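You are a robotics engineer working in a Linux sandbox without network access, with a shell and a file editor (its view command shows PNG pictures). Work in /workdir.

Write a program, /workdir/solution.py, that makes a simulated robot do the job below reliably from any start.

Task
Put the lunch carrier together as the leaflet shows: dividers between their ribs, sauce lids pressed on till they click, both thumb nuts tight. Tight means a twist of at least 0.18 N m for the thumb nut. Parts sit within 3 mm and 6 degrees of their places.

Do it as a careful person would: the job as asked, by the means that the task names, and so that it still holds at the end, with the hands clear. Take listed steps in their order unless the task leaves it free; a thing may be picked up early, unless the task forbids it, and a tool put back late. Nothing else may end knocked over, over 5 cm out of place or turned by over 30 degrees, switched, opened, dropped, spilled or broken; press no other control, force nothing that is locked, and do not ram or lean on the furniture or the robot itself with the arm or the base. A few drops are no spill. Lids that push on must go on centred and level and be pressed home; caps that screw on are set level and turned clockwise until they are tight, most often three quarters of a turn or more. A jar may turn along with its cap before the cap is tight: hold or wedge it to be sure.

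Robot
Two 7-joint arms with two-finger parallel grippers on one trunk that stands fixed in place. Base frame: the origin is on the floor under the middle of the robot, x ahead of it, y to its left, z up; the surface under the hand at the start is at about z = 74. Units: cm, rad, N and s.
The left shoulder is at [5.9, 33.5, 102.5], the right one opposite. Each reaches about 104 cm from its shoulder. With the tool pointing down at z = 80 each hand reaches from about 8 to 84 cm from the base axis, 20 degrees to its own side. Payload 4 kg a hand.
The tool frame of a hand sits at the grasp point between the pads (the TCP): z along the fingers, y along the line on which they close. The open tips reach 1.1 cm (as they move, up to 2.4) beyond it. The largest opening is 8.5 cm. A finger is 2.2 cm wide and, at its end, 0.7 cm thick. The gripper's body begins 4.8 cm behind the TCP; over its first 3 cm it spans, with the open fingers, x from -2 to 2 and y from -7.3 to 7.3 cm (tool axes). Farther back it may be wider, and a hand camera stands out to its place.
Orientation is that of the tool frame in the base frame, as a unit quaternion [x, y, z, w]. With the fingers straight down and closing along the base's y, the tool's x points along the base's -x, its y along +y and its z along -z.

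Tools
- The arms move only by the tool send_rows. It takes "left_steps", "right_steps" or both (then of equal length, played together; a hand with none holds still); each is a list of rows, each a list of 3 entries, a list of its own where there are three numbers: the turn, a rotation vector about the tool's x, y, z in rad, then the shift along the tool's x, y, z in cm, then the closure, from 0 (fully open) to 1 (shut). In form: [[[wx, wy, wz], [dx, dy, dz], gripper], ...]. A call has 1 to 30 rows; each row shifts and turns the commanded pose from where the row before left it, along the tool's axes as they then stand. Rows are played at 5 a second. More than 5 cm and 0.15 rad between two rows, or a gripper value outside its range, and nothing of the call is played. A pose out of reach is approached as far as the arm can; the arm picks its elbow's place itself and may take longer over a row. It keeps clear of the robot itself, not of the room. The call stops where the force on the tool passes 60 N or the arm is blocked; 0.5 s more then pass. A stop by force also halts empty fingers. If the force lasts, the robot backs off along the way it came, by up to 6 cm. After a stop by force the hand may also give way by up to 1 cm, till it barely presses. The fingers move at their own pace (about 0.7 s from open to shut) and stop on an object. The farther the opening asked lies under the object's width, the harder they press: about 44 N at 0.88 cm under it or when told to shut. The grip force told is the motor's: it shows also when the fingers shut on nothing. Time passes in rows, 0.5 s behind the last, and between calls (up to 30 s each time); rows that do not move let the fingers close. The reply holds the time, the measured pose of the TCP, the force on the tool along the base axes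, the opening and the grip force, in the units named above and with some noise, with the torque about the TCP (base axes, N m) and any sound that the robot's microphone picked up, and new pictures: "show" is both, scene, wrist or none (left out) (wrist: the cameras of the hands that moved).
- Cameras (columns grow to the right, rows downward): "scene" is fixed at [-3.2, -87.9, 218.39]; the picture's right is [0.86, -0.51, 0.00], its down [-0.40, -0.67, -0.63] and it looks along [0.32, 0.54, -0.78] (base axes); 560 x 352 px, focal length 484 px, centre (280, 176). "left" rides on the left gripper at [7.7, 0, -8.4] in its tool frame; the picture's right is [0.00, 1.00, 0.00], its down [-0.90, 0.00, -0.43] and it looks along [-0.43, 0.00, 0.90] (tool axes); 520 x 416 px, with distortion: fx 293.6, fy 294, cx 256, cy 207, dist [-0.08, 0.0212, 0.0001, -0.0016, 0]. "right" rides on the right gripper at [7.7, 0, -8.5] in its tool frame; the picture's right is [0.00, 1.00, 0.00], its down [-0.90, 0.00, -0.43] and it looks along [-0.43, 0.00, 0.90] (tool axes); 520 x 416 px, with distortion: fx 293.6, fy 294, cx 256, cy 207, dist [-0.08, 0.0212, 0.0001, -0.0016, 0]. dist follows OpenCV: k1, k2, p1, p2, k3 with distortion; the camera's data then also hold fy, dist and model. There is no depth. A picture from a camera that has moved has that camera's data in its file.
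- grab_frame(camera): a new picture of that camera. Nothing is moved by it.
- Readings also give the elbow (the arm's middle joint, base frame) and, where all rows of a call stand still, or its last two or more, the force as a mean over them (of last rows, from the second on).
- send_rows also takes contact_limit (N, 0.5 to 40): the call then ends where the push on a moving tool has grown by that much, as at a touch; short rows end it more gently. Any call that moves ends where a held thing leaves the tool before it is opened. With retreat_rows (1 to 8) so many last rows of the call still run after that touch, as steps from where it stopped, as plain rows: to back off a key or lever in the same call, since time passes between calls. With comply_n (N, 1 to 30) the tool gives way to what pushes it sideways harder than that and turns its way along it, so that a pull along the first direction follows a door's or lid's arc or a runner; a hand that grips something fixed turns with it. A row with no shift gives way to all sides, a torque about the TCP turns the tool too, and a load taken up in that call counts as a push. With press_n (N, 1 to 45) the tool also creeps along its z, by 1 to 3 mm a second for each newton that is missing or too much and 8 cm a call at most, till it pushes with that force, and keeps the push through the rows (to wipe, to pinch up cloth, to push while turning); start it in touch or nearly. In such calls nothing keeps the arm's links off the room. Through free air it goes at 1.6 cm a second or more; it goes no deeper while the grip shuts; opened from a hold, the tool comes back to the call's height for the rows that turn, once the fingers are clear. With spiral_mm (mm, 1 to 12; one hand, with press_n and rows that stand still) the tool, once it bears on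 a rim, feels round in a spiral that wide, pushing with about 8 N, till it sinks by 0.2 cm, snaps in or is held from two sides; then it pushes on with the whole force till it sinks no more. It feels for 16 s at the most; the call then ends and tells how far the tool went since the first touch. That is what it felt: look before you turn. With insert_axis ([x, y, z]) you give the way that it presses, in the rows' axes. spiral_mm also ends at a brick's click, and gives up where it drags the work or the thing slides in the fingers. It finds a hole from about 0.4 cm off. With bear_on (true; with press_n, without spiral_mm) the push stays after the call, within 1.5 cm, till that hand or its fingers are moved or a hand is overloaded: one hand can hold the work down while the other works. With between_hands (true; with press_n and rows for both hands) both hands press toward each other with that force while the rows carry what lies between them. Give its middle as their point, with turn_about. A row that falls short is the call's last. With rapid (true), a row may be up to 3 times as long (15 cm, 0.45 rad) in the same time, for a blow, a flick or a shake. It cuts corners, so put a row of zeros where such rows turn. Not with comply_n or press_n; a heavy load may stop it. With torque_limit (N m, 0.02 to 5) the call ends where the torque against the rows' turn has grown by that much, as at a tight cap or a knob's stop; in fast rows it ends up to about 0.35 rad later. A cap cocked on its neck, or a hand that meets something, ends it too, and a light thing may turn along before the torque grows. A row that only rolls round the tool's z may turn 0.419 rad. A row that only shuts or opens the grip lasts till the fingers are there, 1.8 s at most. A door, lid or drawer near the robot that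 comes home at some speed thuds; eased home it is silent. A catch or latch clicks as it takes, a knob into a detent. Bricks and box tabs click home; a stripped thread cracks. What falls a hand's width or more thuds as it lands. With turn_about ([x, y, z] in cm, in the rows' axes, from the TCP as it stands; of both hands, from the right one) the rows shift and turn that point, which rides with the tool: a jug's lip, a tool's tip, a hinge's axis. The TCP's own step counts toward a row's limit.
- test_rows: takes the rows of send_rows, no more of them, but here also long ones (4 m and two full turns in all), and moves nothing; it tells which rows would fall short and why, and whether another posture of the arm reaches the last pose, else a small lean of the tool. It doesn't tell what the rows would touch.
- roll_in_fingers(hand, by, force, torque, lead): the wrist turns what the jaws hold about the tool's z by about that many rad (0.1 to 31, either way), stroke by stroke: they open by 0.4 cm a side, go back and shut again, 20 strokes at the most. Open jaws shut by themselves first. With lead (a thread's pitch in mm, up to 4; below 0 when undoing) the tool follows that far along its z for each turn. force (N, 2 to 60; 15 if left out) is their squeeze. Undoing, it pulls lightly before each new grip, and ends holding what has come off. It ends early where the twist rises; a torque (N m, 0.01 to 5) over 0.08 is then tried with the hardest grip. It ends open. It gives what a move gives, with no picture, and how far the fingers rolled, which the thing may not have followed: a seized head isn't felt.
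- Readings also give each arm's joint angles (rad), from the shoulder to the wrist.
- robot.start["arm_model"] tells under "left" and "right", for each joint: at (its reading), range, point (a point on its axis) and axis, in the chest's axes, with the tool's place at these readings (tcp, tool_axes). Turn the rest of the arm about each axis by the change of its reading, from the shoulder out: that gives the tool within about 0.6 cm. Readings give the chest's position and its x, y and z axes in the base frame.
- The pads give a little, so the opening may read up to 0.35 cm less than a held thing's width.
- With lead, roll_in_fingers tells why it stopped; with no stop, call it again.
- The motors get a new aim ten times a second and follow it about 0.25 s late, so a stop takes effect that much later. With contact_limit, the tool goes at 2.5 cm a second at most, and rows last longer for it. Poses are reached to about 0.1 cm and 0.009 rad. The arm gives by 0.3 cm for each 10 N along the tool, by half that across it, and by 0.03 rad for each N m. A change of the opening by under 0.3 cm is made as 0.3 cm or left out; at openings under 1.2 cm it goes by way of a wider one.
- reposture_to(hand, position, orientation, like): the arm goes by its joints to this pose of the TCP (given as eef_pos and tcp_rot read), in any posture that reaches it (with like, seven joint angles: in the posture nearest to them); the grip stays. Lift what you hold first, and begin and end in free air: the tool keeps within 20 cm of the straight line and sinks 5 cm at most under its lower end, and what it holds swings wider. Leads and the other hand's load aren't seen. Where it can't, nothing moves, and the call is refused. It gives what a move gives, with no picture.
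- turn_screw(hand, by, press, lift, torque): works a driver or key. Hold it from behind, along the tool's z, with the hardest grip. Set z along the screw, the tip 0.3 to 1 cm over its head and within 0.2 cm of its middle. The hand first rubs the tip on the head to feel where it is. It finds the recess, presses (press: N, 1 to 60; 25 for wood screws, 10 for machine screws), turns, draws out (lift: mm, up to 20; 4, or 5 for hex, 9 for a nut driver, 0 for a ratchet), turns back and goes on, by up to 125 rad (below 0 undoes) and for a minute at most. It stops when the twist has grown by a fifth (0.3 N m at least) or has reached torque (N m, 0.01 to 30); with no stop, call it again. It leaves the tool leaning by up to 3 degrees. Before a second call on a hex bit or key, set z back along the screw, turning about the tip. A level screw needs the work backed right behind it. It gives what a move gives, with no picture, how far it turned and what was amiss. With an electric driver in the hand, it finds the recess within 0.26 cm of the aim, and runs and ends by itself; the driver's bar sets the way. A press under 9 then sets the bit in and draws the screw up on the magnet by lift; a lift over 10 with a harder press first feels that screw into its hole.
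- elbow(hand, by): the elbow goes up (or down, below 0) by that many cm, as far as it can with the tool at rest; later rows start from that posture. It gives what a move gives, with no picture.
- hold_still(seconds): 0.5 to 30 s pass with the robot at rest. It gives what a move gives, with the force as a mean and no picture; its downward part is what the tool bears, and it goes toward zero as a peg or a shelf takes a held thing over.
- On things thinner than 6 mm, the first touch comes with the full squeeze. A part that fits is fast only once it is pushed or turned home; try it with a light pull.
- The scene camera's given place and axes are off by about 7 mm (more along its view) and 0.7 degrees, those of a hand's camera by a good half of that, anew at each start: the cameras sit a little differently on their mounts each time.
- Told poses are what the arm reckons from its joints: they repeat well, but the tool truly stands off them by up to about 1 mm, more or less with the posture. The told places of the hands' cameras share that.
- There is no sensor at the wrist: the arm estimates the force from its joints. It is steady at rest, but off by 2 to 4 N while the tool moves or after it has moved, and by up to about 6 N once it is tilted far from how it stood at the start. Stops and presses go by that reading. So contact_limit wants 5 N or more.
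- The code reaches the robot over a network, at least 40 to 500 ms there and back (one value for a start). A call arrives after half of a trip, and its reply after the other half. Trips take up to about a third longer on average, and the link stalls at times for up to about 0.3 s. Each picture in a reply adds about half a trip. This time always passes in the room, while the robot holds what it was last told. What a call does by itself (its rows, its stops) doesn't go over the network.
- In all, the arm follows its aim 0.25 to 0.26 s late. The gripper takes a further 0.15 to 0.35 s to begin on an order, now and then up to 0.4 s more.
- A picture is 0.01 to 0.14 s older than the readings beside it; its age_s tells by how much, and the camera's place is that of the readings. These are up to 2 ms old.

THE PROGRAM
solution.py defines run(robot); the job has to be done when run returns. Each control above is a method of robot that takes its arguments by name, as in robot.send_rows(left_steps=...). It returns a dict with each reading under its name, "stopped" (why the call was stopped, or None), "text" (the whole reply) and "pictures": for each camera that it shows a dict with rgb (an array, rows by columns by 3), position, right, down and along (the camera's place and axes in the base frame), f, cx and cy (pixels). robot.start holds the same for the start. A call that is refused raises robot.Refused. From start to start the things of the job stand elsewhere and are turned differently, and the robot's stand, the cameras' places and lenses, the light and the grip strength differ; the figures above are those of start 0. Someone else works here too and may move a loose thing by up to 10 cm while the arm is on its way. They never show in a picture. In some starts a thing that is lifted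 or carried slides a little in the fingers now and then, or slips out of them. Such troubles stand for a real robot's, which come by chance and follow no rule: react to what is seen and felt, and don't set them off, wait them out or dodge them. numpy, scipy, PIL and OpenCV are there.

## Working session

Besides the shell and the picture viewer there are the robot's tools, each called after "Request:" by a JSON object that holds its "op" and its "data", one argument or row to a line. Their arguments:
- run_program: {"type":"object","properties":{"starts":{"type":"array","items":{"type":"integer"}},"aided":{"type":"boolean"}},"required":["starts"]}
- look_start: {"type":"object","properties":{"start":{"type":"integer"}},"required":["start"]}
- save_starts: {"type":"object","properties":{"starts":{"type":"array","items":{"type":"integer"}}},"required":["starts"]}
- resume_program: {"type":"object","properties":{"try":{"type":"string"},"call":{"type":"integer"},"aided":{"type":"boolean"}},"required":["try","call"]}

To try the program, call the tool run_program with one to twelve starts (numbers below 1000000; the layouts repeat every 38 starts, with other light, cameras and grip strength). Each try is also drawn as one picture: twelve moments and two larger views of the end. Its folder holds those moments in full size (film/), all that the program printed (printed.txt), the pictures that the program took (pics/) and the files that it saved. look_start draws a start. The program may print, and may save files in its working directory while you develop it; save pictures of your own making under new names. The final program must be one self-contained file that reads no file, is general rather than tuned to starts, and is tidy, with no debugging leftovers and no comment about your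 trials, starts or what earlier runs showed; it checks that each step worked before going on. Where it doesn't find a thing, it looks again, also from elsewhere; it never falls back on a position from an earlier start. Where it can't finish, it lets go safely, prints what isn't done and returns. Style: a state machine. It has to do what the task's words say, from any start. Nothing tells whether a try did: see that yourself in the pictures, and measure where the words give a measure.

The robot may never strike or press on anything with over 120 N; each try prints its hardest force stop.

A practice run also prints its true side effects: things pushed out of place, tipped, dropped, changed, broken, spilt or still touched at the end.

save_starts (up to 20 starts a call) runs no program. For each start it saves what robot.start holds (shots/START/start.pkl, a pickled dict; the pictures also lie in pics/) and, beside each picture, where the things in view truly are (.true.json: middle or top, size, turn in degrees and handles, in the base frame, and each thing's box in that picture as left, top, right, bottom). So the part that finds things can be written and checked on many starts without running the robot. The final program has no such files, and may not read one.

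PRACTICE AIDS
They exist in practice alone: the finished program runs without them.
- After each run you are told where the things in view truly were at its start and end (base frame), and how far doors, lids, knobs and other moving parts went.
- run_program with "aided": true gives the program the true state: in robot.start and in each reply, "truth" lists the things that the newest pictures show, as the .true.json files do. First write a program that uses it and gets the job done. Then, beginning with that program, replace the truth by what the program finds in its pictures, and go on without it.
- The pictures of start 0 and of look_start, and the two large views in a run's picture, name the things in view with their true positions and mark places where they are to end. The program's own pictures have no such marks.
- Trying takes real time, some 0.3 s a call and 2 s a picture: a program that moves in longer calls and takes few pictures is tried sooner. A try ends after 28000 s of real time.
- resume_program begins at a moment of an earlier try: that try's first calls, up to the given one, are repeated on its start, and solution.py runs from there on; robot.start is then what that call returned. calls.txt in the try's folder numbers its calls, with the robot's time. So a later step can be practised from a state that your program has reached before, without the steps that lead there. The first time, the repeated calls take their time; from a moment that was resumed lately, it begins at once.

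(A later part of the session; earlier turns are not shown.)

```bash
cd /workdir; wc -l src/*; cat ed.py; cat src/a_base.py src/b_shapes.py
```

```text
    89 src/a_base.py
   232 src/b_shapes.py
   166 src/c_edges.py
   175 src/d_fit.py
   323 src/e_find.py
   273 src/f_arm.py
   236 src/g_plan.py
   681 src/h_job.py
  2175 total
B,C,D,E,F,G,H=['/workdir/src/'+n+'.py' for n in 'b_shapes c_edges d_fit e_find f_arm g_plan h_job'.split()]
def sub(p,a,b,n=1):
    s=open(p).read(); assert s.count(a)>=1,(p,a); open(p,'w').write(s.replace(a,b) if n==0 else s.replace(a,b,n))
def between(p,a,b,new):
    s=open(p).read(); i=s.index(a); j=s.index(b,i+1) if b else len(s); open(p,'w').write(s[:i]+new+s[j:])
"""Assembles the three-tier lunch carrier with two arms and their hand cameras.

Lengths are in cm, angles in rad and forces in N.  A pose is a 4 x 4 matrix.  A part's own frame
has its origin in the middle of its underside, z up and x along its length.
"""
import itertools
import math

import cv2
import numpy as np
from scipy.spatial.transform import Rotation

DEG = math.pi / 180
UP = np.array([0.0, 0.0, 1.0])
HANDS = ("left", "right")


# ---------------------------------------------------------------- poses

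def unit(v):
    v = np.asarray(v, float)
    return v / np.maximum(np.linalg.norm(v, axis=-1, keepdims=True), 1e-9)


def rot(vector):
    return Rotation.from_rotvec(np.asarray(vector, float)).as_matrix()


def rotvec(matrix):
    return Rotation.from_matrix(matrix[:3, :3]).as_rotvec()


def pose(position=(0, 0, 0), matrix=None):
    T = np.eye(4)
    T[:3, 3] = position
    if matrix is not None:
        T[:3, :3] = matrix
    return T


def level(x=0.0, y=0.0, z=0.0, yaw=0.0):
    return pose((x, y, z), rot(UP * yaw))


def inv(T):
    return pose(-T[:3, :3].T @ T[:3, 3], T[:3, :3].T)


def apply(T, points):
    return np.asarray(points, float) @ T[:3, :3].T + T[:3, 3]


def moved(T, shift=(0, 0, 0), turn=(0, 0, 0)):
    """T shifted, and turned about its own origin, along the axes of its parent frame."""
    return pose(T[:3, 3] + shift, rot(turn) @ T[:3, :3])


def raised(T, height):
    return moved(T, UP * height)


def yaw_of(T):
    return math.atan2(T[1, 0], T[0, 0])


def tilt_of(T):
    return math.acos(np.clip(T[2, 2], -1, 1))


def tipped(T):
    return tilt_of(T) > 50 * DEG


def lifted(T, height):
    """T, moved along its own axis if it stands, and straight up if it lies on its side."""
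    return raised(T, height) if tipped(T) else T @ level(z=height)


def wrap(angle, period=2 * math.pi):
    return (angle + period / 2) % period - period / 2


def apart(A, B):
    """Distance between two poses, seen from above."""
    return float(np.linalg.norm(A[:2, 3] - B[:2, 3]))


def heading(angle):
    return np.array([math.cos(angle), math.sin(angle), 0.0])


# ---------------------------------------------------------------- shapes of the parts

class Shape:
    """Sample points along the edges of a part, and the solids that can hide such points.

    Each sample has a tangent, the normals of the two faces that meet there, a side ("out") and
    whether that side is brighter (+1), darker (-1) or either (0).  A "border" sample counts only
    where one of its faces is turned away.  On round bars the sample lies on the axis and the
    visible edge runs "beside" it.
    """
    FIELDS = ("point", "tangent", "face_a", "face_b", "out", "beside", "bright", "border", "group")

    def __init__(self):
        self.rows, self.solids, self.groups = [], [], []

    def _add(self, name, point, tangent, face_a, face_b, out, beside=0.0, bright=0, border=False):
        if name not in self.groups:
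            self.groups.append(name)
        vectors = [np.broadcast_to(np.asarray(v, float), point.shape)
                   for v in (point, tangent, face_a, face_b, out)]
        scalars = [np.full(len(point), v)
                   for v in (float(beside), bright, border or bright > 0, self.groups.index(name))]
        self.rows.append(vectors + scalars)

    @staticmethod
    def _arc(radius, z, x, count, span):
        angle = span[0] + (np.arange(count) + 0.5) * (span[1] - span[0]) / count
        radial = np.stack([np.cos(angle), np.sin(angle), 0 * angle], 1)
        return radial * radius + (x, 0, z), np.cross(UP, radial), radial

    def circle(self, name, radius, z, count, x=0.0, hole=False, foot=False, bright=0, border=False,
               span=(0, 2 * math.pi)):
        point, tangent, radial = self._arc(radius, z, x, count, span)
        side = -radial if hole else radial
        self._add(name, point, tangent, -UP if foot else UP, side, side, bright=bright, border=border)

    def line(self, name, start, end, count, face_a, face_b, bright=0):
        start, end = np.asarray(start, float), np.asarray(end, float)
        point = start + ((np.arange(count) + 0.5) / count)[:, None] * (end - start)
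        self._add(name, point, unit(end - start), face_a, face_b, face_b, bright=bright)

    def bar(self, name, start, end, radius, count, bright=0):
        start, end = np.asarray(start, float), np.asarray(end, float)
        point = start + ((np.arange(count) + 0.5) / count)[:, None] * (end - start)
        for beside in (-radius, radius):
            self._add(name, point, unit(end - start), 0, 0, 0, beside, bright)

    def done(self, skin=None):
        """The skin is a set of points on surfaces that show the part's colour."""
        self.skin = skin
        for k, field in enumerate(self.FIELDS):
            setattr(self, field, np.concatenate([row[k] for row in self.rows]))
        slim = np.abs(self.beside) < 0.9
        self.balls, self.radii = self.point[slim], np.abs(self.beside[slim])
        self.box = np.array([(self.balls - self.radii[:, None]).min(0) * (1, 1, 0),
                             (self.balls + self.radii[:, None]).max(0)])
        return self

    def lowest(self, turn):
        """How far the shape reaches down from its origin when it has this turn."""
        return float(min((self.balls @ turn[2] - self.radii).min(), 0.0))


def ring(radius, z, count=12):
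    return np.array([radius * heading(2 * math.pi * k / count) + UP * z for k in range(count)])


X, Y = np.eye(3)[:2]
ROD_X, ROD_TOP, RODS = 6.6, 19.6, ("first rod", "second rod")
FRAME_FLOOR = 0.45
POT_TOP, POT_FLOOR, EAR_TOP, RIB_TOP, RING_X = 5.5, 0.3, 4.88, 3.3, 2.4
LID_TOP, KNOB_TOP = 1.6, 1.45
DIVIDER_TOP, CUP_TOP, CAP_TOP, NUT_TOP, GRIP_Z = 3.4, 2.6, 1.19, 1.6, 4.0


def pot_shape():
    s = Shape()
    s.circle("rim", 5.31, 5.4, 64, border=True)
    s.circle("rim", 5.05, 5.4, 64, hole=True, border=True)
    s.circle("rim", 5.04, 5.26, 64, hole=True, foot=True, bright=1)
    for side, turn in ((1, 0.0), (-1, math.pi)):
        s.circle("ear", 1.055, EAR_TOP, 20, side * ROD_X, span=(turn - 2.2, turn + 2.2))
        s.circle("ear", 0.472, EAR_TOP, 16, side * ROD_X, hole=True)
        for y in (-0.78, 0.78):
            s.line("ear", (side * 5.45, y, EAR_TOP), (side * 5.85, y, EAR_TOP), 2, UP, np.sign(y) * Y)
        s.solids.append(("disc", side * ROD_X, 1.0, EAR_TOP - 0.1))
        s.solids.append(("disc", side * 5.6, 0.8, EAR_TOP - 0.1))
    s.bar("wall", (0, 0, 0.6), (0, 0, 4.8), 5.28, 8)
    s.circle("wall", 5.26, 0.0, 48, foot=True)
    s.solids += [("wall", 0.0, 5.15, 0.0, 5.35), ("disc", 0.0, 5.1, 0.1)]
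    return s.done(np.vstack([ring(5.3, 2.0, 18), ring(5.3, 3.5, 18)]))


def lid_shape():
    s = Shape()
    s.circle("rim", 5.41, LID_TOP, 56)
    s.circle("rim", 4.69, LID_TOP, 48, hole=True)
    s.circle("knob", 0.98, KNOB_TOP, 24, bright=1)
    s.circle("knob", 0.98, 0.29, 24, foot=True, bright=1)
    s.bar("knob", (0, 0, 0.4), (0, 0, 1.4), 0.98, 4, bright=1)
    s.solids += [("wall", 0.0, 4.7, 0.0, 1.55), ("disc", 0.0, 4.7, 0.05), ("wall", 0.0, 0.8, 0.0, 1.4)]
    return s.done(np.vstack([ring(2.2, 0.3), ring(3.6, 0.3)]))


def bar_shape():
    s = Shape()
    for side in (-1, 1):
        s.line("plate", (-7.8, side * 1.19, 0.37), (7.8, side * 1.19, 0.37), 26, UP, side * Y)
        s.line("plate", (side * 7.8, -1.19, 0.37), (side * 7.8, 1.19, 0.37), 8, UP, side * X)
        s.circle("hole", 0.49, 0.37, 12, side * ROD_X, hole=True)
        s.bar("leg", (side * 2.8, 0, 0.7), (side * 2.8, 0, 3.0), 0.29, 4)
    s.bar("grip", (-2.05, 0, GRIP_Z), (2.05, 0, GRIP_Z), 0.76, 10, bright=1)
    s.solids += [("box", (-2.0, -0.7, 3.3), (2.0, 0.7, 4.7)), ("box", (-7.7, -1.1, 0.0), (7.7, 1.1, 0.2))]
    return s.done(np.array([(x, y, 0.37) for x in (-5.4, -4.2, -1.0, 1.0, 4.2, 5.4) for y in (-0.6, 0.6)]))


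def frame_shape():
    s = Shape()
    for side, turn in ((1, 0.0), (-1, math.pi)):
        x = side * ROD_X
        s.circle("rim", 5.61, FRAME_FLOOR, 26, span=(turn + 0.22, turn + math.pi - 0.22))
        s.line("tab", (side * 7.77, -1, FRAME_FLOOR), (side * 7.77, 1, FRAME_FLOOR), 5, UP, side * X)
        for y in (-1.05, 1.05):
            s.line("tab", (side * 5.7, y, FRAME_FLOOR), (side * 7.77, y, FRAME_FLOOR), 5, UP, np.sign(y) * Y)
        s.bar(RODS[side > 0], (x, 0, 1.0), (x, 0, ROD_TOP - 1.5), 0.385, 22)
        s.bar(RODS[side > 0], (x, 0, ROD_TOP - 1.2), (x, 0, ROD_TOP - 0.2), 0.4, 5)
        s.circle(RODS[side > 0], 0.31, ROD_TOP, 12, x)
        s.solids += [("wall", x, 0.25, 0.0, ROD_TOP - 0.1)]
    return s.done(ring(3.0, FRAME_FLOOR))


def cup_shape():
    s = Shape()
    s.circle("rim", 1.98, CUP_TOP, 32)
    s.circle("rim", 1.68, CUP_TOP, 32, hole=True)
    s.bar("wall", (0, 0, 0.3), (0, 0, 2.4), 1.98, 6)
    s.circle("wall", 1.98, 0.0, 32, foot=True)
    s.solids += [("wall", 0.0, 1.85, 0.0, 2.55), ("disc", 0.0, 1.85, 0.1)]
    return s.done(np.vstack([ring(1.98, 1.4), ring(1.83, CUP_TOP), ring(1.68, 1.8)]))


def cap_shape():
    s = Shape()
    s.circle("top", 2.01, CAP_TOP, 40)
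    s.circle("rim", 2.1, 1.08, 40, border=True)
    s.circle("wall", 2.1, 0.5, 40, foot=True)
    s.solids += [("disc", 0.0, 1.95, 1.0), ("disc", 0.0, 2.0, 0.65)]
    return s.done(np.vstack([ring(1.3, CAP_TOP), ring(2.1, 0.85), ring(1.85, 0.5)]))


def nut_shape():
    s = Shape()
    s.circle("rim", 1.25, 1.54, 32, border=True)
    s.circle("wall", 1.25, 0.54, 32, foot=True, border=True)
    s.bar("wall", (0, 0, 0.55), (0, 0, 1.5), 1.25, 5)
    s.solids += [("disc", 0.0, 1.15, 1.5), ("wall", 0.0, 1.15, 0.55, 1.5)]
    return s.done(np.vstack([ring(0.85, NUT_TOP), ring(1.26, 1.0)]))


def divider_shape():
    s = Shape()
    for side in (-1, 1):
        y, x = side * 0.145, side * 4.87
        s.line("top", (-4.87, y, DIVIDER_TOP), (4.87, y, DIVIDER_TOP), 20, UP, side * Y)
        s.line("foot", (-4.87, y, 0), (4.87, y, 0), 14, -UP, side * Y)
        s.line("end", (x, -0.145, DIVIDER_TOP), (x, 0.145, DIVIDER_TOP), 2, UP, side * X)
        for face in (-1, 1):
            s.line("end", (x, face * 0.145, 0.1), (x, face * 0.145, DIVIDER_TOP), 7, side * X, face * Y)
    s.solids.append(("box", (-4.8, -0.1, 0.05), (4.8, 0.1, 3.3)))
    return s.done(np.array([(x, y, z) for x in np.arange(-4, 4.1) for y in (-0.145, 0.145) for z in (1.9, 2.8)]))


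def open_hand_shape():
    """The edges of the open hand that its own camera sees against the room, in the tool frame."""
    s = Shape()
    for side in (-1, 1):
        y = side * 4.275
        s.line("pad", (-1.1, y, -2.4), (-1.1, y, 0.8), 14, -X, -side * Y, bright=1)
        s.line("pad", (-0.7, y, 1.1), (0.7, y, 1.1), 8, UP, -side * Y, bright=1)
        s.line("tip", (0.9, side * 4.35, 1.1), (0.9, side * 4.8, 1.1), 4, UP, X, bright=1)
        s.line("body", (1.0, side * 0.85, -4.8), (1.0, side * 1.45, -4.8), 8, UP, X, bright=1)
    return s.done()


SHAPES = dict(pot=pot_shape(), lid=lid_shape(), bar=bar_shape(), frame=frame_shape(), cup=cup_shape(),
              cap=cap_shape(), nut=nut_shape(), divider=divider_shape())
OPEN_HAND = open_hand_shape()


def tip_reach(gap):
    """How far the finger tips stand beyond the TCP at this opening."""
    return math.sqrt(5.67 ** 2 - (gap / 2 - 0.544) ** 2) - 3.19


def finger_boxes(gap):
    """Boxes in the tool frame that enclose the fingers and their links."""
    tip, half = tip_reach(gap), gap / 2
    spans = [(1.2, half - 0.08, half + 1.5, tip - 3.9, tip + 0.1),
             (1.6, half - 0.08, half + 2.9, tip - 5.8, tip - 3.4),
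             (2.1, 0.0, max(6.6, half + 3.3), -9.0, tip - 5.2)]
    boxes = [("box", (-x, min(s * y0, s * y1), z0), (x, max(s * y0, s * y1), z1))
             for x, y0, y1, z0, z1 in spans for s in (-1, 1)]
    return boxes + [("box", (-3.2, -4.0, -10.0), (3.2, 4.0, -4.6))]


def hidden(points, eye, solids):
    """Which points one of the solids hides from the eye (all in the solids' frame)."""
    ray = eye - points
    near = 0.12 / np.linalg.norm(ray, axis=1)
    ray = np.where(np.abs(ray) < 1e-9, 1e-9, ray)
    found = np.zeros(len(points), bool)
    for kind, *size in solids:
        if kind == "box":
            a, b = (size[0] - points) / ray, (size[1] - points) / ray
            enter, leave = np.minimum(a, b).max(1), np.maximum(a, b).min(1)
            found |= (leave > np.maximum(enter, near)) & (enter < 1)
            continue
        flat = points[:, :2] - (size[0], 0)
        if kind == "disc":
            t = (size[2] - points[:, 2]) / ray[:, 2]
            radial = np.linalg.norm(flat + t[:, None] * ray[:, :2], axis=1)
            found |= (t > near) & (t < 1) & (radial < size[1])
        else:
            a, b = (ray[:, :2] ** 2).sum(1), (flat * ray[:, :2]).sum(1)
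            square = b * b - a * ((flat ** 2).sum(1) - size[1] ** 2)
            for root in (-1, 1):
                t = (root * np.sqrt(np.maximum(square, 0)) - b) / a
                z = points[:, 2] + t * ray[:, 2]
                found |= (square > 0) & (t > near) & (t < 1) & (z > size[2]) & (z < size[3])
    return found
```

```bash
cd /workdir; cat src/c_edges.py src/d_fit.py
```

```text
# ---------------------------------------------------------------- pictures and the edges in them

MOUNT = pose((7.68, 0.0, -8.44), np.array([[0.0, -0.9028, -0.43], [1.0, 0.0, 0.0], [0.0, -0.43, 0.9028]]))


def sample(image, pixel, order=cv2.INTER_LINEAR):
    """The image's values at a two-dimensional array of pixels."""
    pixel = pixel.astype(np.float32)
    return cv2.remap(image, pixel[..., 0], pixel[..., 1], order, borderMode=cv2.BORDER_REPLICATE)


def doubled(normal):
    """The doubled angle of edge normals as vectors, so that opposite normals count alike."""
    return np.stack([normal[..., 0] ** 2 - normal[..., 1] ** 2, 2 * normal[..., 0] * normal[..., 1]], -1)


def edge_field(lab):
    """For each pixel the doubled edge normal, about 1 long on a clear edge and 0 away from edges."""
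    gx, gy = (cv2.Scharr(lab, cv2.CV_32F, *order, scale=1 / 32) for order in ((1, 0), (0, 1)))
    field = np.stack([(gx * gx - gy * gy).sum(2), 2 * (gx * gy).sum(2)], -1)
    power = np.linalg.norm(field, axis=2)
    nearby = cv2.dilate(power, np.ones((3, 3), np.uint8))
    return field * (power / (nearby + 4.0) / (nearby + 1e-6))[..., None]


class Camera:
    """A hand camera's lens, and its true place on the tool as far as that is known."""

    def __init__(self, picture):
        self.lens = {key: picture[key] for key in ("f", "fy", "cx", "cy", "dist")}
        self.size = np.array(picture["rgb"].shape[1::-1])
        self.mount = MOUNT.copy()


class Viewpoint:
    """A hand camera at one pose and opening of its hand, with a list of what that hand holds."""

    def __init__(self, camera, tool, gap, load=()):
        self.camera, self.tool, self.gap, self.load = camera, tool, gap, load
        self.fingers = finger_boxes(gap)

    @property
    def place(self):
        return self.tool @ self.camera.mount

    def project(self, points):
        """Pixels of points given in the base frame; points behind the camera land far outside."""
        p = self.camera.lens
        local = apply(inv(self.place), points)
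        depth = np.maximum(local[..., 2], 1e-3)
        x, y = np.clip(local[..., 0] / depth, -3, 3), np.clip(local[..., 1] / depth, -3, 3)
        k1, k2, p1, p2, _ = p["dist"]
        r2 = x * x + y * y
        bend = 1 + k1 * r2 + k2 * r2 * r2
        u = p["f"] * (x * bend + 2 * p1 * x * y + p2 * (r2 + 2 * x * x)) + p["cx"]
        v = p["fy"] * (y * bend + 2 * p2 * x * y + p1 * (r2 + 2 * y * y)) + p["cy"]
        return np.stack([u, v], -1)

    def shows(self, points, others=()):
        """Which points are inside the picture and behind neither the fingers nor other parts."""
        pixel = self.project(points)
        seen = ((pixel > 3) & (pixel < self.camera.size - 4)).all(-1)
        seen &= ~hidden(apply(inv(self.tool), points), self.camera.mount[:3, 3], self.fingers)
        for shape, place in [*others, *self.load]:
            back = inv(place)
            seen &= ~hidden(apply(back, points), apply(back, self.place[:3, 3]), shape.solids)
        return seen


class View(Viewpoint):
    """A viewpoint with its picture."""

    def __init__(self, camera, rgb, tool, gap):
        super().__init__(camera, tool, gap)
        self.rgb = rgb
        smooth = cv2.GaussianBlur(rgb.astype(np.float32) / 255, (0, 0), 0.6)
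        self.lab = cv2.cvtColor(smooth, cv2.COLOR_RGB2Lab)
        self.fields = {}

    def field(self, blur):
        if blur not in self.fields:
            self.fields[blur] = cv2.GaussianBlur(edge_field(self.lab), (0, 0), blur) * (0.5 + 1.2 * blur)
        return self.fields[blur]


def view_of(camera, picture, tcp, gap):
    """The camera's told axes give the tool's turn more finely than the readings do."""
    axes = np.stack([picture["right"], picture["down"], picture["along"]], 1)
    turn = Rotation.from_matrix(axes @ MOUNT[:3, :3].T).as_matrix()
    return View(camera, picture["rgb"], pose(tcp, turn), gap)


def outline(shape, eye):
    """The samples' places, outward sides and visibility from the eye, all in the part's frame."""
    sight = shape.point - eye
    across = sight - shape.tangent * (sight * shape.tangent).sum(1, keepdims=True)
    distance = np.maximum(np.linalg.norm(across, axis=1), 1e-6)
    ratio = np.clip(shape.beside / distance, -1, 1)
    side = np.cross(shape.tangent, across) / distance[:, None]
    shift = side * np.sqrt(1 - ratio ** 2)[:, None] - across * (ratio / distance)[:, None]
    point = shape.point + shape.beside[:, None] * shift
    round_bar = shape.beside != 0
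    faces_a, faces_b = (sight * shape.face_a).sum(1) < 0, (sight * shape.face_b).sum(1) < 0
    visible = np.where(round_bar, np.abs(ratio) < 0.95, faces_a | faces_b)
    visible &= round_bar | ~shape.border | (faces_a != faces_b)
    out = np.where(round_bar[:, None], shift * np.sign(shape.beside)[:, None],
                   np.where((faces_b & ~faces_a)[:, None], shape.face_a, shape.out))
    return point, out, visible & ~hidden(point, eye, shape.solids)


class Trace:
    """Where the visible edges of a part at pose T should run in one view."""
    STEP = 0.5

    def __init__(self, view, shape, T, others=(), groups=None):
        point, out, visible = outline(shape, apply(inv(T), view.place[:3, 3]))
        if groups:
            visible &= np.isin(np.array(shape.groups)[shape.group], groups)
        world = apply(T, point)
        visible &= view.shows(world, others)
        pixel = view.project(world + np.vstack([np.zeros(3), 0.01 * np.eye(3)])[:, None])
        flow = np.moveaxis(pixel[1:] - pixel[0], 0, 1) / 0.01
        along = np.einsum("nk,nkd->nd", shape.tangent @ T[:3, :3].T, flow)
        visible &= np.linalg.norm(along, axis=1) > 1.5
        self.view, self.world, self.pixel, self.flow = view, world[visible], pixel[0][visible], flow[visible]
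        self.along, self.bright = unit(along[visible]), shape.bright[visible]
        self.group = np.array(shape.groups)[shape.group[visible]]
        normal = self.along[:, ::-1] * (1, -1)
        # Pixels across the edge for each cm that the sample moves along the base axes.
        slope = np.einsum("nkd,nd->nk", self.flow, normal)
        flip = np.where((slope * (out[visible] @ T[:3, :3].T)).sum(1) < 0, -1.0, 1.0)[:, None]
        self.normal, self.slope = normal * flip, slope * flip

    def __len__(self):
        return len(self.pixel)

    def votes(self, shifts, blur):
        """For each shift of the part, how many samples then lie on an edge of their direction."""
        pixel = self.pixel + np.einsum("sk,nkd->snd", shifts, self.flow)
        agreement = (sample(self.view.field(blur), pixel) * doubled(self.normal)).sum(2)
        return np.clip(agreement, -0.2, 1.0).sum(1)

    def match(self, width):
        """Offset in pixels of the likeliest edge from each sample, and the trust in it."""
        offsets = np.arange(-2.5 * width - 1.5, 2.5 * width + 1.6, self.STEP)
        line = self.pixel[:, None] + offsets[None, :, None] * self.normal[:, None]
        left, middle, right = (sample(self.view.lab, line + k * self.along[:, None], cv2.INTER_CUBIC)
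                               for k in (-1, 0, 1))
        mean, offsets = (left + middle + right) / 3, offsets[1:-1]
        change = mean[:, 2:] - mean[:, :-2]
        bright = self.bright[:, None]
        s = np.where(bright != 0, change[..., 0] * bright, np.linalg.norm(change, axis=2))
        s = np.maximum(s - np.linalg.norm(right - left, axis=2)[:, 1:-1] / 4, 0.0)
        peak = np.zeros(s.shape, bool)
        peak[:, 1:-1] = (s[:, 1:-1] >= s[:, :-2]) & (s[:, 1:-1] > s[:, 2:])
        merit = peak * s / (s + 6) * np.exp(-0.5 * (offsets / width) ** 2)
        best, row = np.clip(merit.argmax(1), 1, s.shape[1] - 2), np.arange(len(s))
        a, b, c = s[row, best - 1], s[row, best], s[row, best + 1]
        offset = offsets[best] + self.STEP * np.clip(0.5 * (a - c) / np.minimum(a - 2 * b + c, -1e-6), -1, 1)
        return offset, peak[row, best] * b * b / (b * b + 9) / (1 + (offset / (0.9 * width)) ** 2) ** 2

    def motion(self, centre):
        """Pixels across the edges for a shift of the part, and for a turn about the centre."""
        return np.hstack([self.slope, np.cross(self.world - centre, self.slope)])


# ---------------------------------------------------------------- fitting shapes to pictures

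PIXEL_NOISE = 1.5
FOUND, CLEAR, SEEN, FAINT = 0.42, 0.38, 0.3, 0.19


def traces(views, shape, T, others=(), groups=None):
    found = (Trace(view, shape, T, others, groups) for view in views)
    return [trace for trace in found if len(trace) >= 4]


def grid(reach, step):
    """All shifts within the given reach along x, y and z."""
    axes = [step * np.arange(-round(r / step), round(r / step) + 1) for r in reach]
    return np.stack(np.meshgrid(*axes), -1).reshape(-1, 3)


def search(views, shape, starts, shifts, blur, others=(), groups=None):
    """The pose whose edges agree best with the views, among all shifts of the starting poses."""
    best, best_score = starts[0], -np.inf
    for T in starts:
        seen = traces(views, shape, T, others, groups)
        if seen:
            score = sum(trace.votes(shifts, blur) for trace in seen) / (sum(map(len, seen)) + 20)
            if score.max() > best_score:
                best, best_score = moved(T, shifts[score.argmax()]), score.max()
    return best


class Fit:
    """A part's pose refined on the views' edges.

    The spread tells how far the pose may be from the prior: sideways, in height, tilt and yaw.
    The support is the share of the visible samples that then lie on an edge.
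    """

    def __init__(self, views, shape, T, spread, others=(), groups=None, prior=None, widths=(3, 2, 1.5, 1, 1)):
        prior = T if prior is None else prior
        stiffness = np.array(spread, float)[[0, 0, 1, 2, 2, 3]] ** -2
        for width in np.repeat(widths, 2):
            error = np.hstack([prior[:3, 3] - T[:3, 3], rotvec(prior @ inv(T))])
            normal, pull = np.diag(stiffness), stiffness * error
            trust, names = [np.zeros(0)], [np.zeros(0, str)]
            for trace in traces(views, shape, T, others, groups):
                offset, weight = trace.match(width)
                J = trace.motion(T[:3, 3]) / PIXEL_NOISE
                normal += J.T @ (J * weight[:, None])
                pull += J.T @ (weight * offset) / PIXEL_NOISE
                trust.append(weight)
                names.append(trace.group)
            step = np.linalg.solve(normal, pull)
            T = moved(T, step[:3], step[3:])
        self.T, self.trust, self.names = T, np.concatenate(trust), np.concatenate(names)
        self.doubt = np.sqrt(np.diag(np.linalg.inv(normal)))  #dbg

    def support(self, *groups):
        trust = self.trust[np.isin(self.names, groups)] if groups else self.trust
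        return float(trust.sum() / (len(trust) + 4))

    def lacks(self, group):
        """True if these edges should be in plain view, and are not there."""
        return (self.names == group).sum() > 15 and self.support(group) < 0.15


def slid(held, x, z, pitch):
    """A part's pose in the hand after a slide and a turn between the pads."""
    return level(x, 0, z + 1.5) @ pose(matrix=rot(Y * pitch)) @ level(z=-1.5) @ held


def find_held(view, kind, held, others):
    """A held part's pose in the hand, or None if the picture doesn't bear out any."""
    shape, spread = SHAPES[kind], (0.15, 0.1, 0.03, 0.03)
    fit = Fit([view], shape, view.tool @ held, spread, others)
    axis = level(*held[:2, 3]) if kind == "pot" else level()
    rolls = np.arange(-24, 24.1, 1.5) if kind in ("pot", "frame") else [0]
    starts = [view.tool @ slid(axis @ level(yaw=roll * DEG) @ inv(axis) @ held, 0, 0, pitch * DEG)
              for pitch in (-8, -4, 0, 4, 8) for roll in rolls]
    shifts = grid((0.2 if kind in ("pot", "cup") else 1.2, 0.1, 1.4), 0.1) @ view.tool[:3, :3].T
    other = Fit([view], shape, search([view], shape, starts, shifts, 2.0, others), (0.3, 0.3, 0.05, 0.05), others)
    log("     sup", fit.support(), other.support(), len(fit.trust), len(other.trust))  #dbg
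    if other.support() > max(fit.support() + 0.17, CLEAR):
        fit = other
    show([view], shape, fit.T, others)  #dbg
    if fit.support() > CLEAR:
        return inv(view.tool) @ fit.T
    return held if len(fit.trust) < 15 or fit.support() > FAINT else None


def green_streak(view, column):
    """The rows at which a thin upright green streak near this column begins and ends, and how
    sharply its colour changes at each row.  None if there is no such streak."""
    red, green, blue = cv2.blur(view.rgb[:, column - 20:column + 21].astype(np.float32), (3, 1)).T
    greenness = (green - (red + blue) / 2) / (red + green + blue + 40)
    ridge = greenness[8:-8] - np.maximum(greenness[:-16], greenness[16:])
    middle = np.maximum(ridge[1:-1], 0).sum(1).argmax()
    strength = cv2.erode(ridge[middle:middle + 3].max(0), np.ones((9, 1))).ravel()
    stretches = np.cumsum(strength < 0.025)
    rows = np.flatnonzero((strength > 0.025) & np.isin(stretches, stretches[strength > 0.06]))
    if len(rows) < 15:
        return None
    colour = view.lab[:, column - 12 + middle:column - 9 + middle].mean(1)
    change = np.linalg.norm(np.gradient(colour, axis=0), axis=1)
    near = np.clip(np.array([[rows[0] - 4], [rows[-1] + 4]]) + np.arange(-3, 4), 0, len(change) - 1)
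    ends = np.average(near, axis=1, weights=change[near] ** 3 + 1e-9)
    return ends, change * np.isin(np.arange(len(change)), rows)


def find_held_divider(view, held, others):
    """The same for a divider, which the camera sees edge on.

    Its corners show as the two ends of a green streak and as a change of shade along it.
    """
    corners = np.array([(x * (4.87 - 0.13 * (z == 0)), 0, z) for x in (-1, 1) for z in (0, DIVIDER_TOP)])
    columns, rows = view.project(apply(view.tool @ held, corners)).T
    streak = green_streak(view, round(columns.mean()))
    if streak is None:
        return None
    ends, shade = streak[0], np.minimum(cv2.dilate(streak[1], np.ones((3, 1))).ravel() / 2.5, 1.0)
    tip = apply(view.tool @ held, corners[rows.argmin()] + np.outer((-0.5, 0, 0.5), Y))
    whole, errors = view.shows(tip, others).all(), np.abs(ends - (rows.min(), rows.max()))
    log("     ends", ends - (rows.min(), rows.max()), whole)  #dbg
    if errors[1] < 5.5 and not whole or errors.max() < 3.5:
        return held
    shifts, best = grid((1.6, 0, 1.6), 0.04), (14.0, None)
    for pitch in np.arange(-25, 25.1) * DEG:
        points = apply(slid(held, 0, 0, pitch), corners)
        seen = view.project(apply(view.tool, points + shifts[:, None]))[..., 1]
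        inner = seen[:, np.linalg.norm(points - view.camera.mount[:3, 3], axis=1).argmin()]
        cost = ((np.stack([seen.min(1), seen.max(1)], 1) - ends) ** 2).sum(1) + shifts ** 2 @ (8, 0, 2) \
            + abs(pitch) / (4 * DEG) - 4 * np.interp(inner, np.arange(len(shade)), shade)
        if cost.min() < best[0]:
            best = cost.min(), slid(held, *shifts[cost.argmin(), ::2], pitch)
    return best[1] if whole else None


def finger_view(views):
    """A view in the tool frame in which the dark open fingers stand out against a bright blur."""
    merged = View(views[0].camera, np.percentile([view.rgb for view in views], 85, axis=0), np.eye(4), views[0].gap)
    merged.fingers = []
    return merged


def calibrate_on_fingers(fingers):
    """Shifts the camera on its tool to where it sees its own fingers."""
    for reach, step, blur in ((1.5, 0.15, 3.0), (0.4, 0.05, 1.5)):
        T = search([fingers], OPEN_HAND, [np.eye(4)], grid((reach, reach, 1.4 * reach), step), blur)
        fingers.camera.mount = inv(T) @ fingers.camera.mount
    fit = Fit([fingers], OPEN_HAND, np.eye(4), (1, 1, 1e-5, 1e-5))
    fingers.camera.mount = inv(fit.T) @ fingers.camera.mount


def calibrate_on_parts(fingers, views, items):
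    """Adjusts the camera's mount together with the poses of the (shape, pose) items it has seen."""
    camera, poses = fingers.camera, [T for _, T in items]
    stiffness = np.array([1.0] * 3 + [0.02 ** -2] * 3 + [1, 1, 1, 100, 100, 100] * len(items))
    for width in (3, 3, 2, 2, 1.5, 1.5, 1.2, 1.2):
        normal, pull = np.diag(stiffness), np.zeros(len(stiffness))
        seen = [(Trace(fingers, OPEN_HAND, np.eye(4)), None, 4.0)]
        for k, (shape, _) in enumerate(items):
            others = [(other, T) for j, ((other, _), T) in enumerate(zip(items, poses))
                      if j != k and apart(T, poses[k]) < 18]
            seen += [(trace, k, 1.0) for trace in traces(views, shape, poses[k], others)]
        for trace, k, share in seen:
            offset, weight = trace.match(width)
            J = np.zeros((len(trace), len(stiffness)))
            J[:, :6] = -trace.motion(trace.view.place[:3, 3]) @ np.kron(np.eye(2), trace.view.tool[:3, :3])
            if k is not None:
                J[:, 6 * k + 6:6 * k + 12] = trace.motion(poses[k][:3, 3])
            normal += J.T @ (J * (share * weight)[:, None])
            pull += J.T @ (share * weight * offset)
        step = np.linalg.solve(normal, pull).reshape(-1, 2, 3)
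        camera.mount = moved(camera.mount, *step[0])
        poses = [moved(T, *change) for T, change in zip(poses, step[1:])]
```

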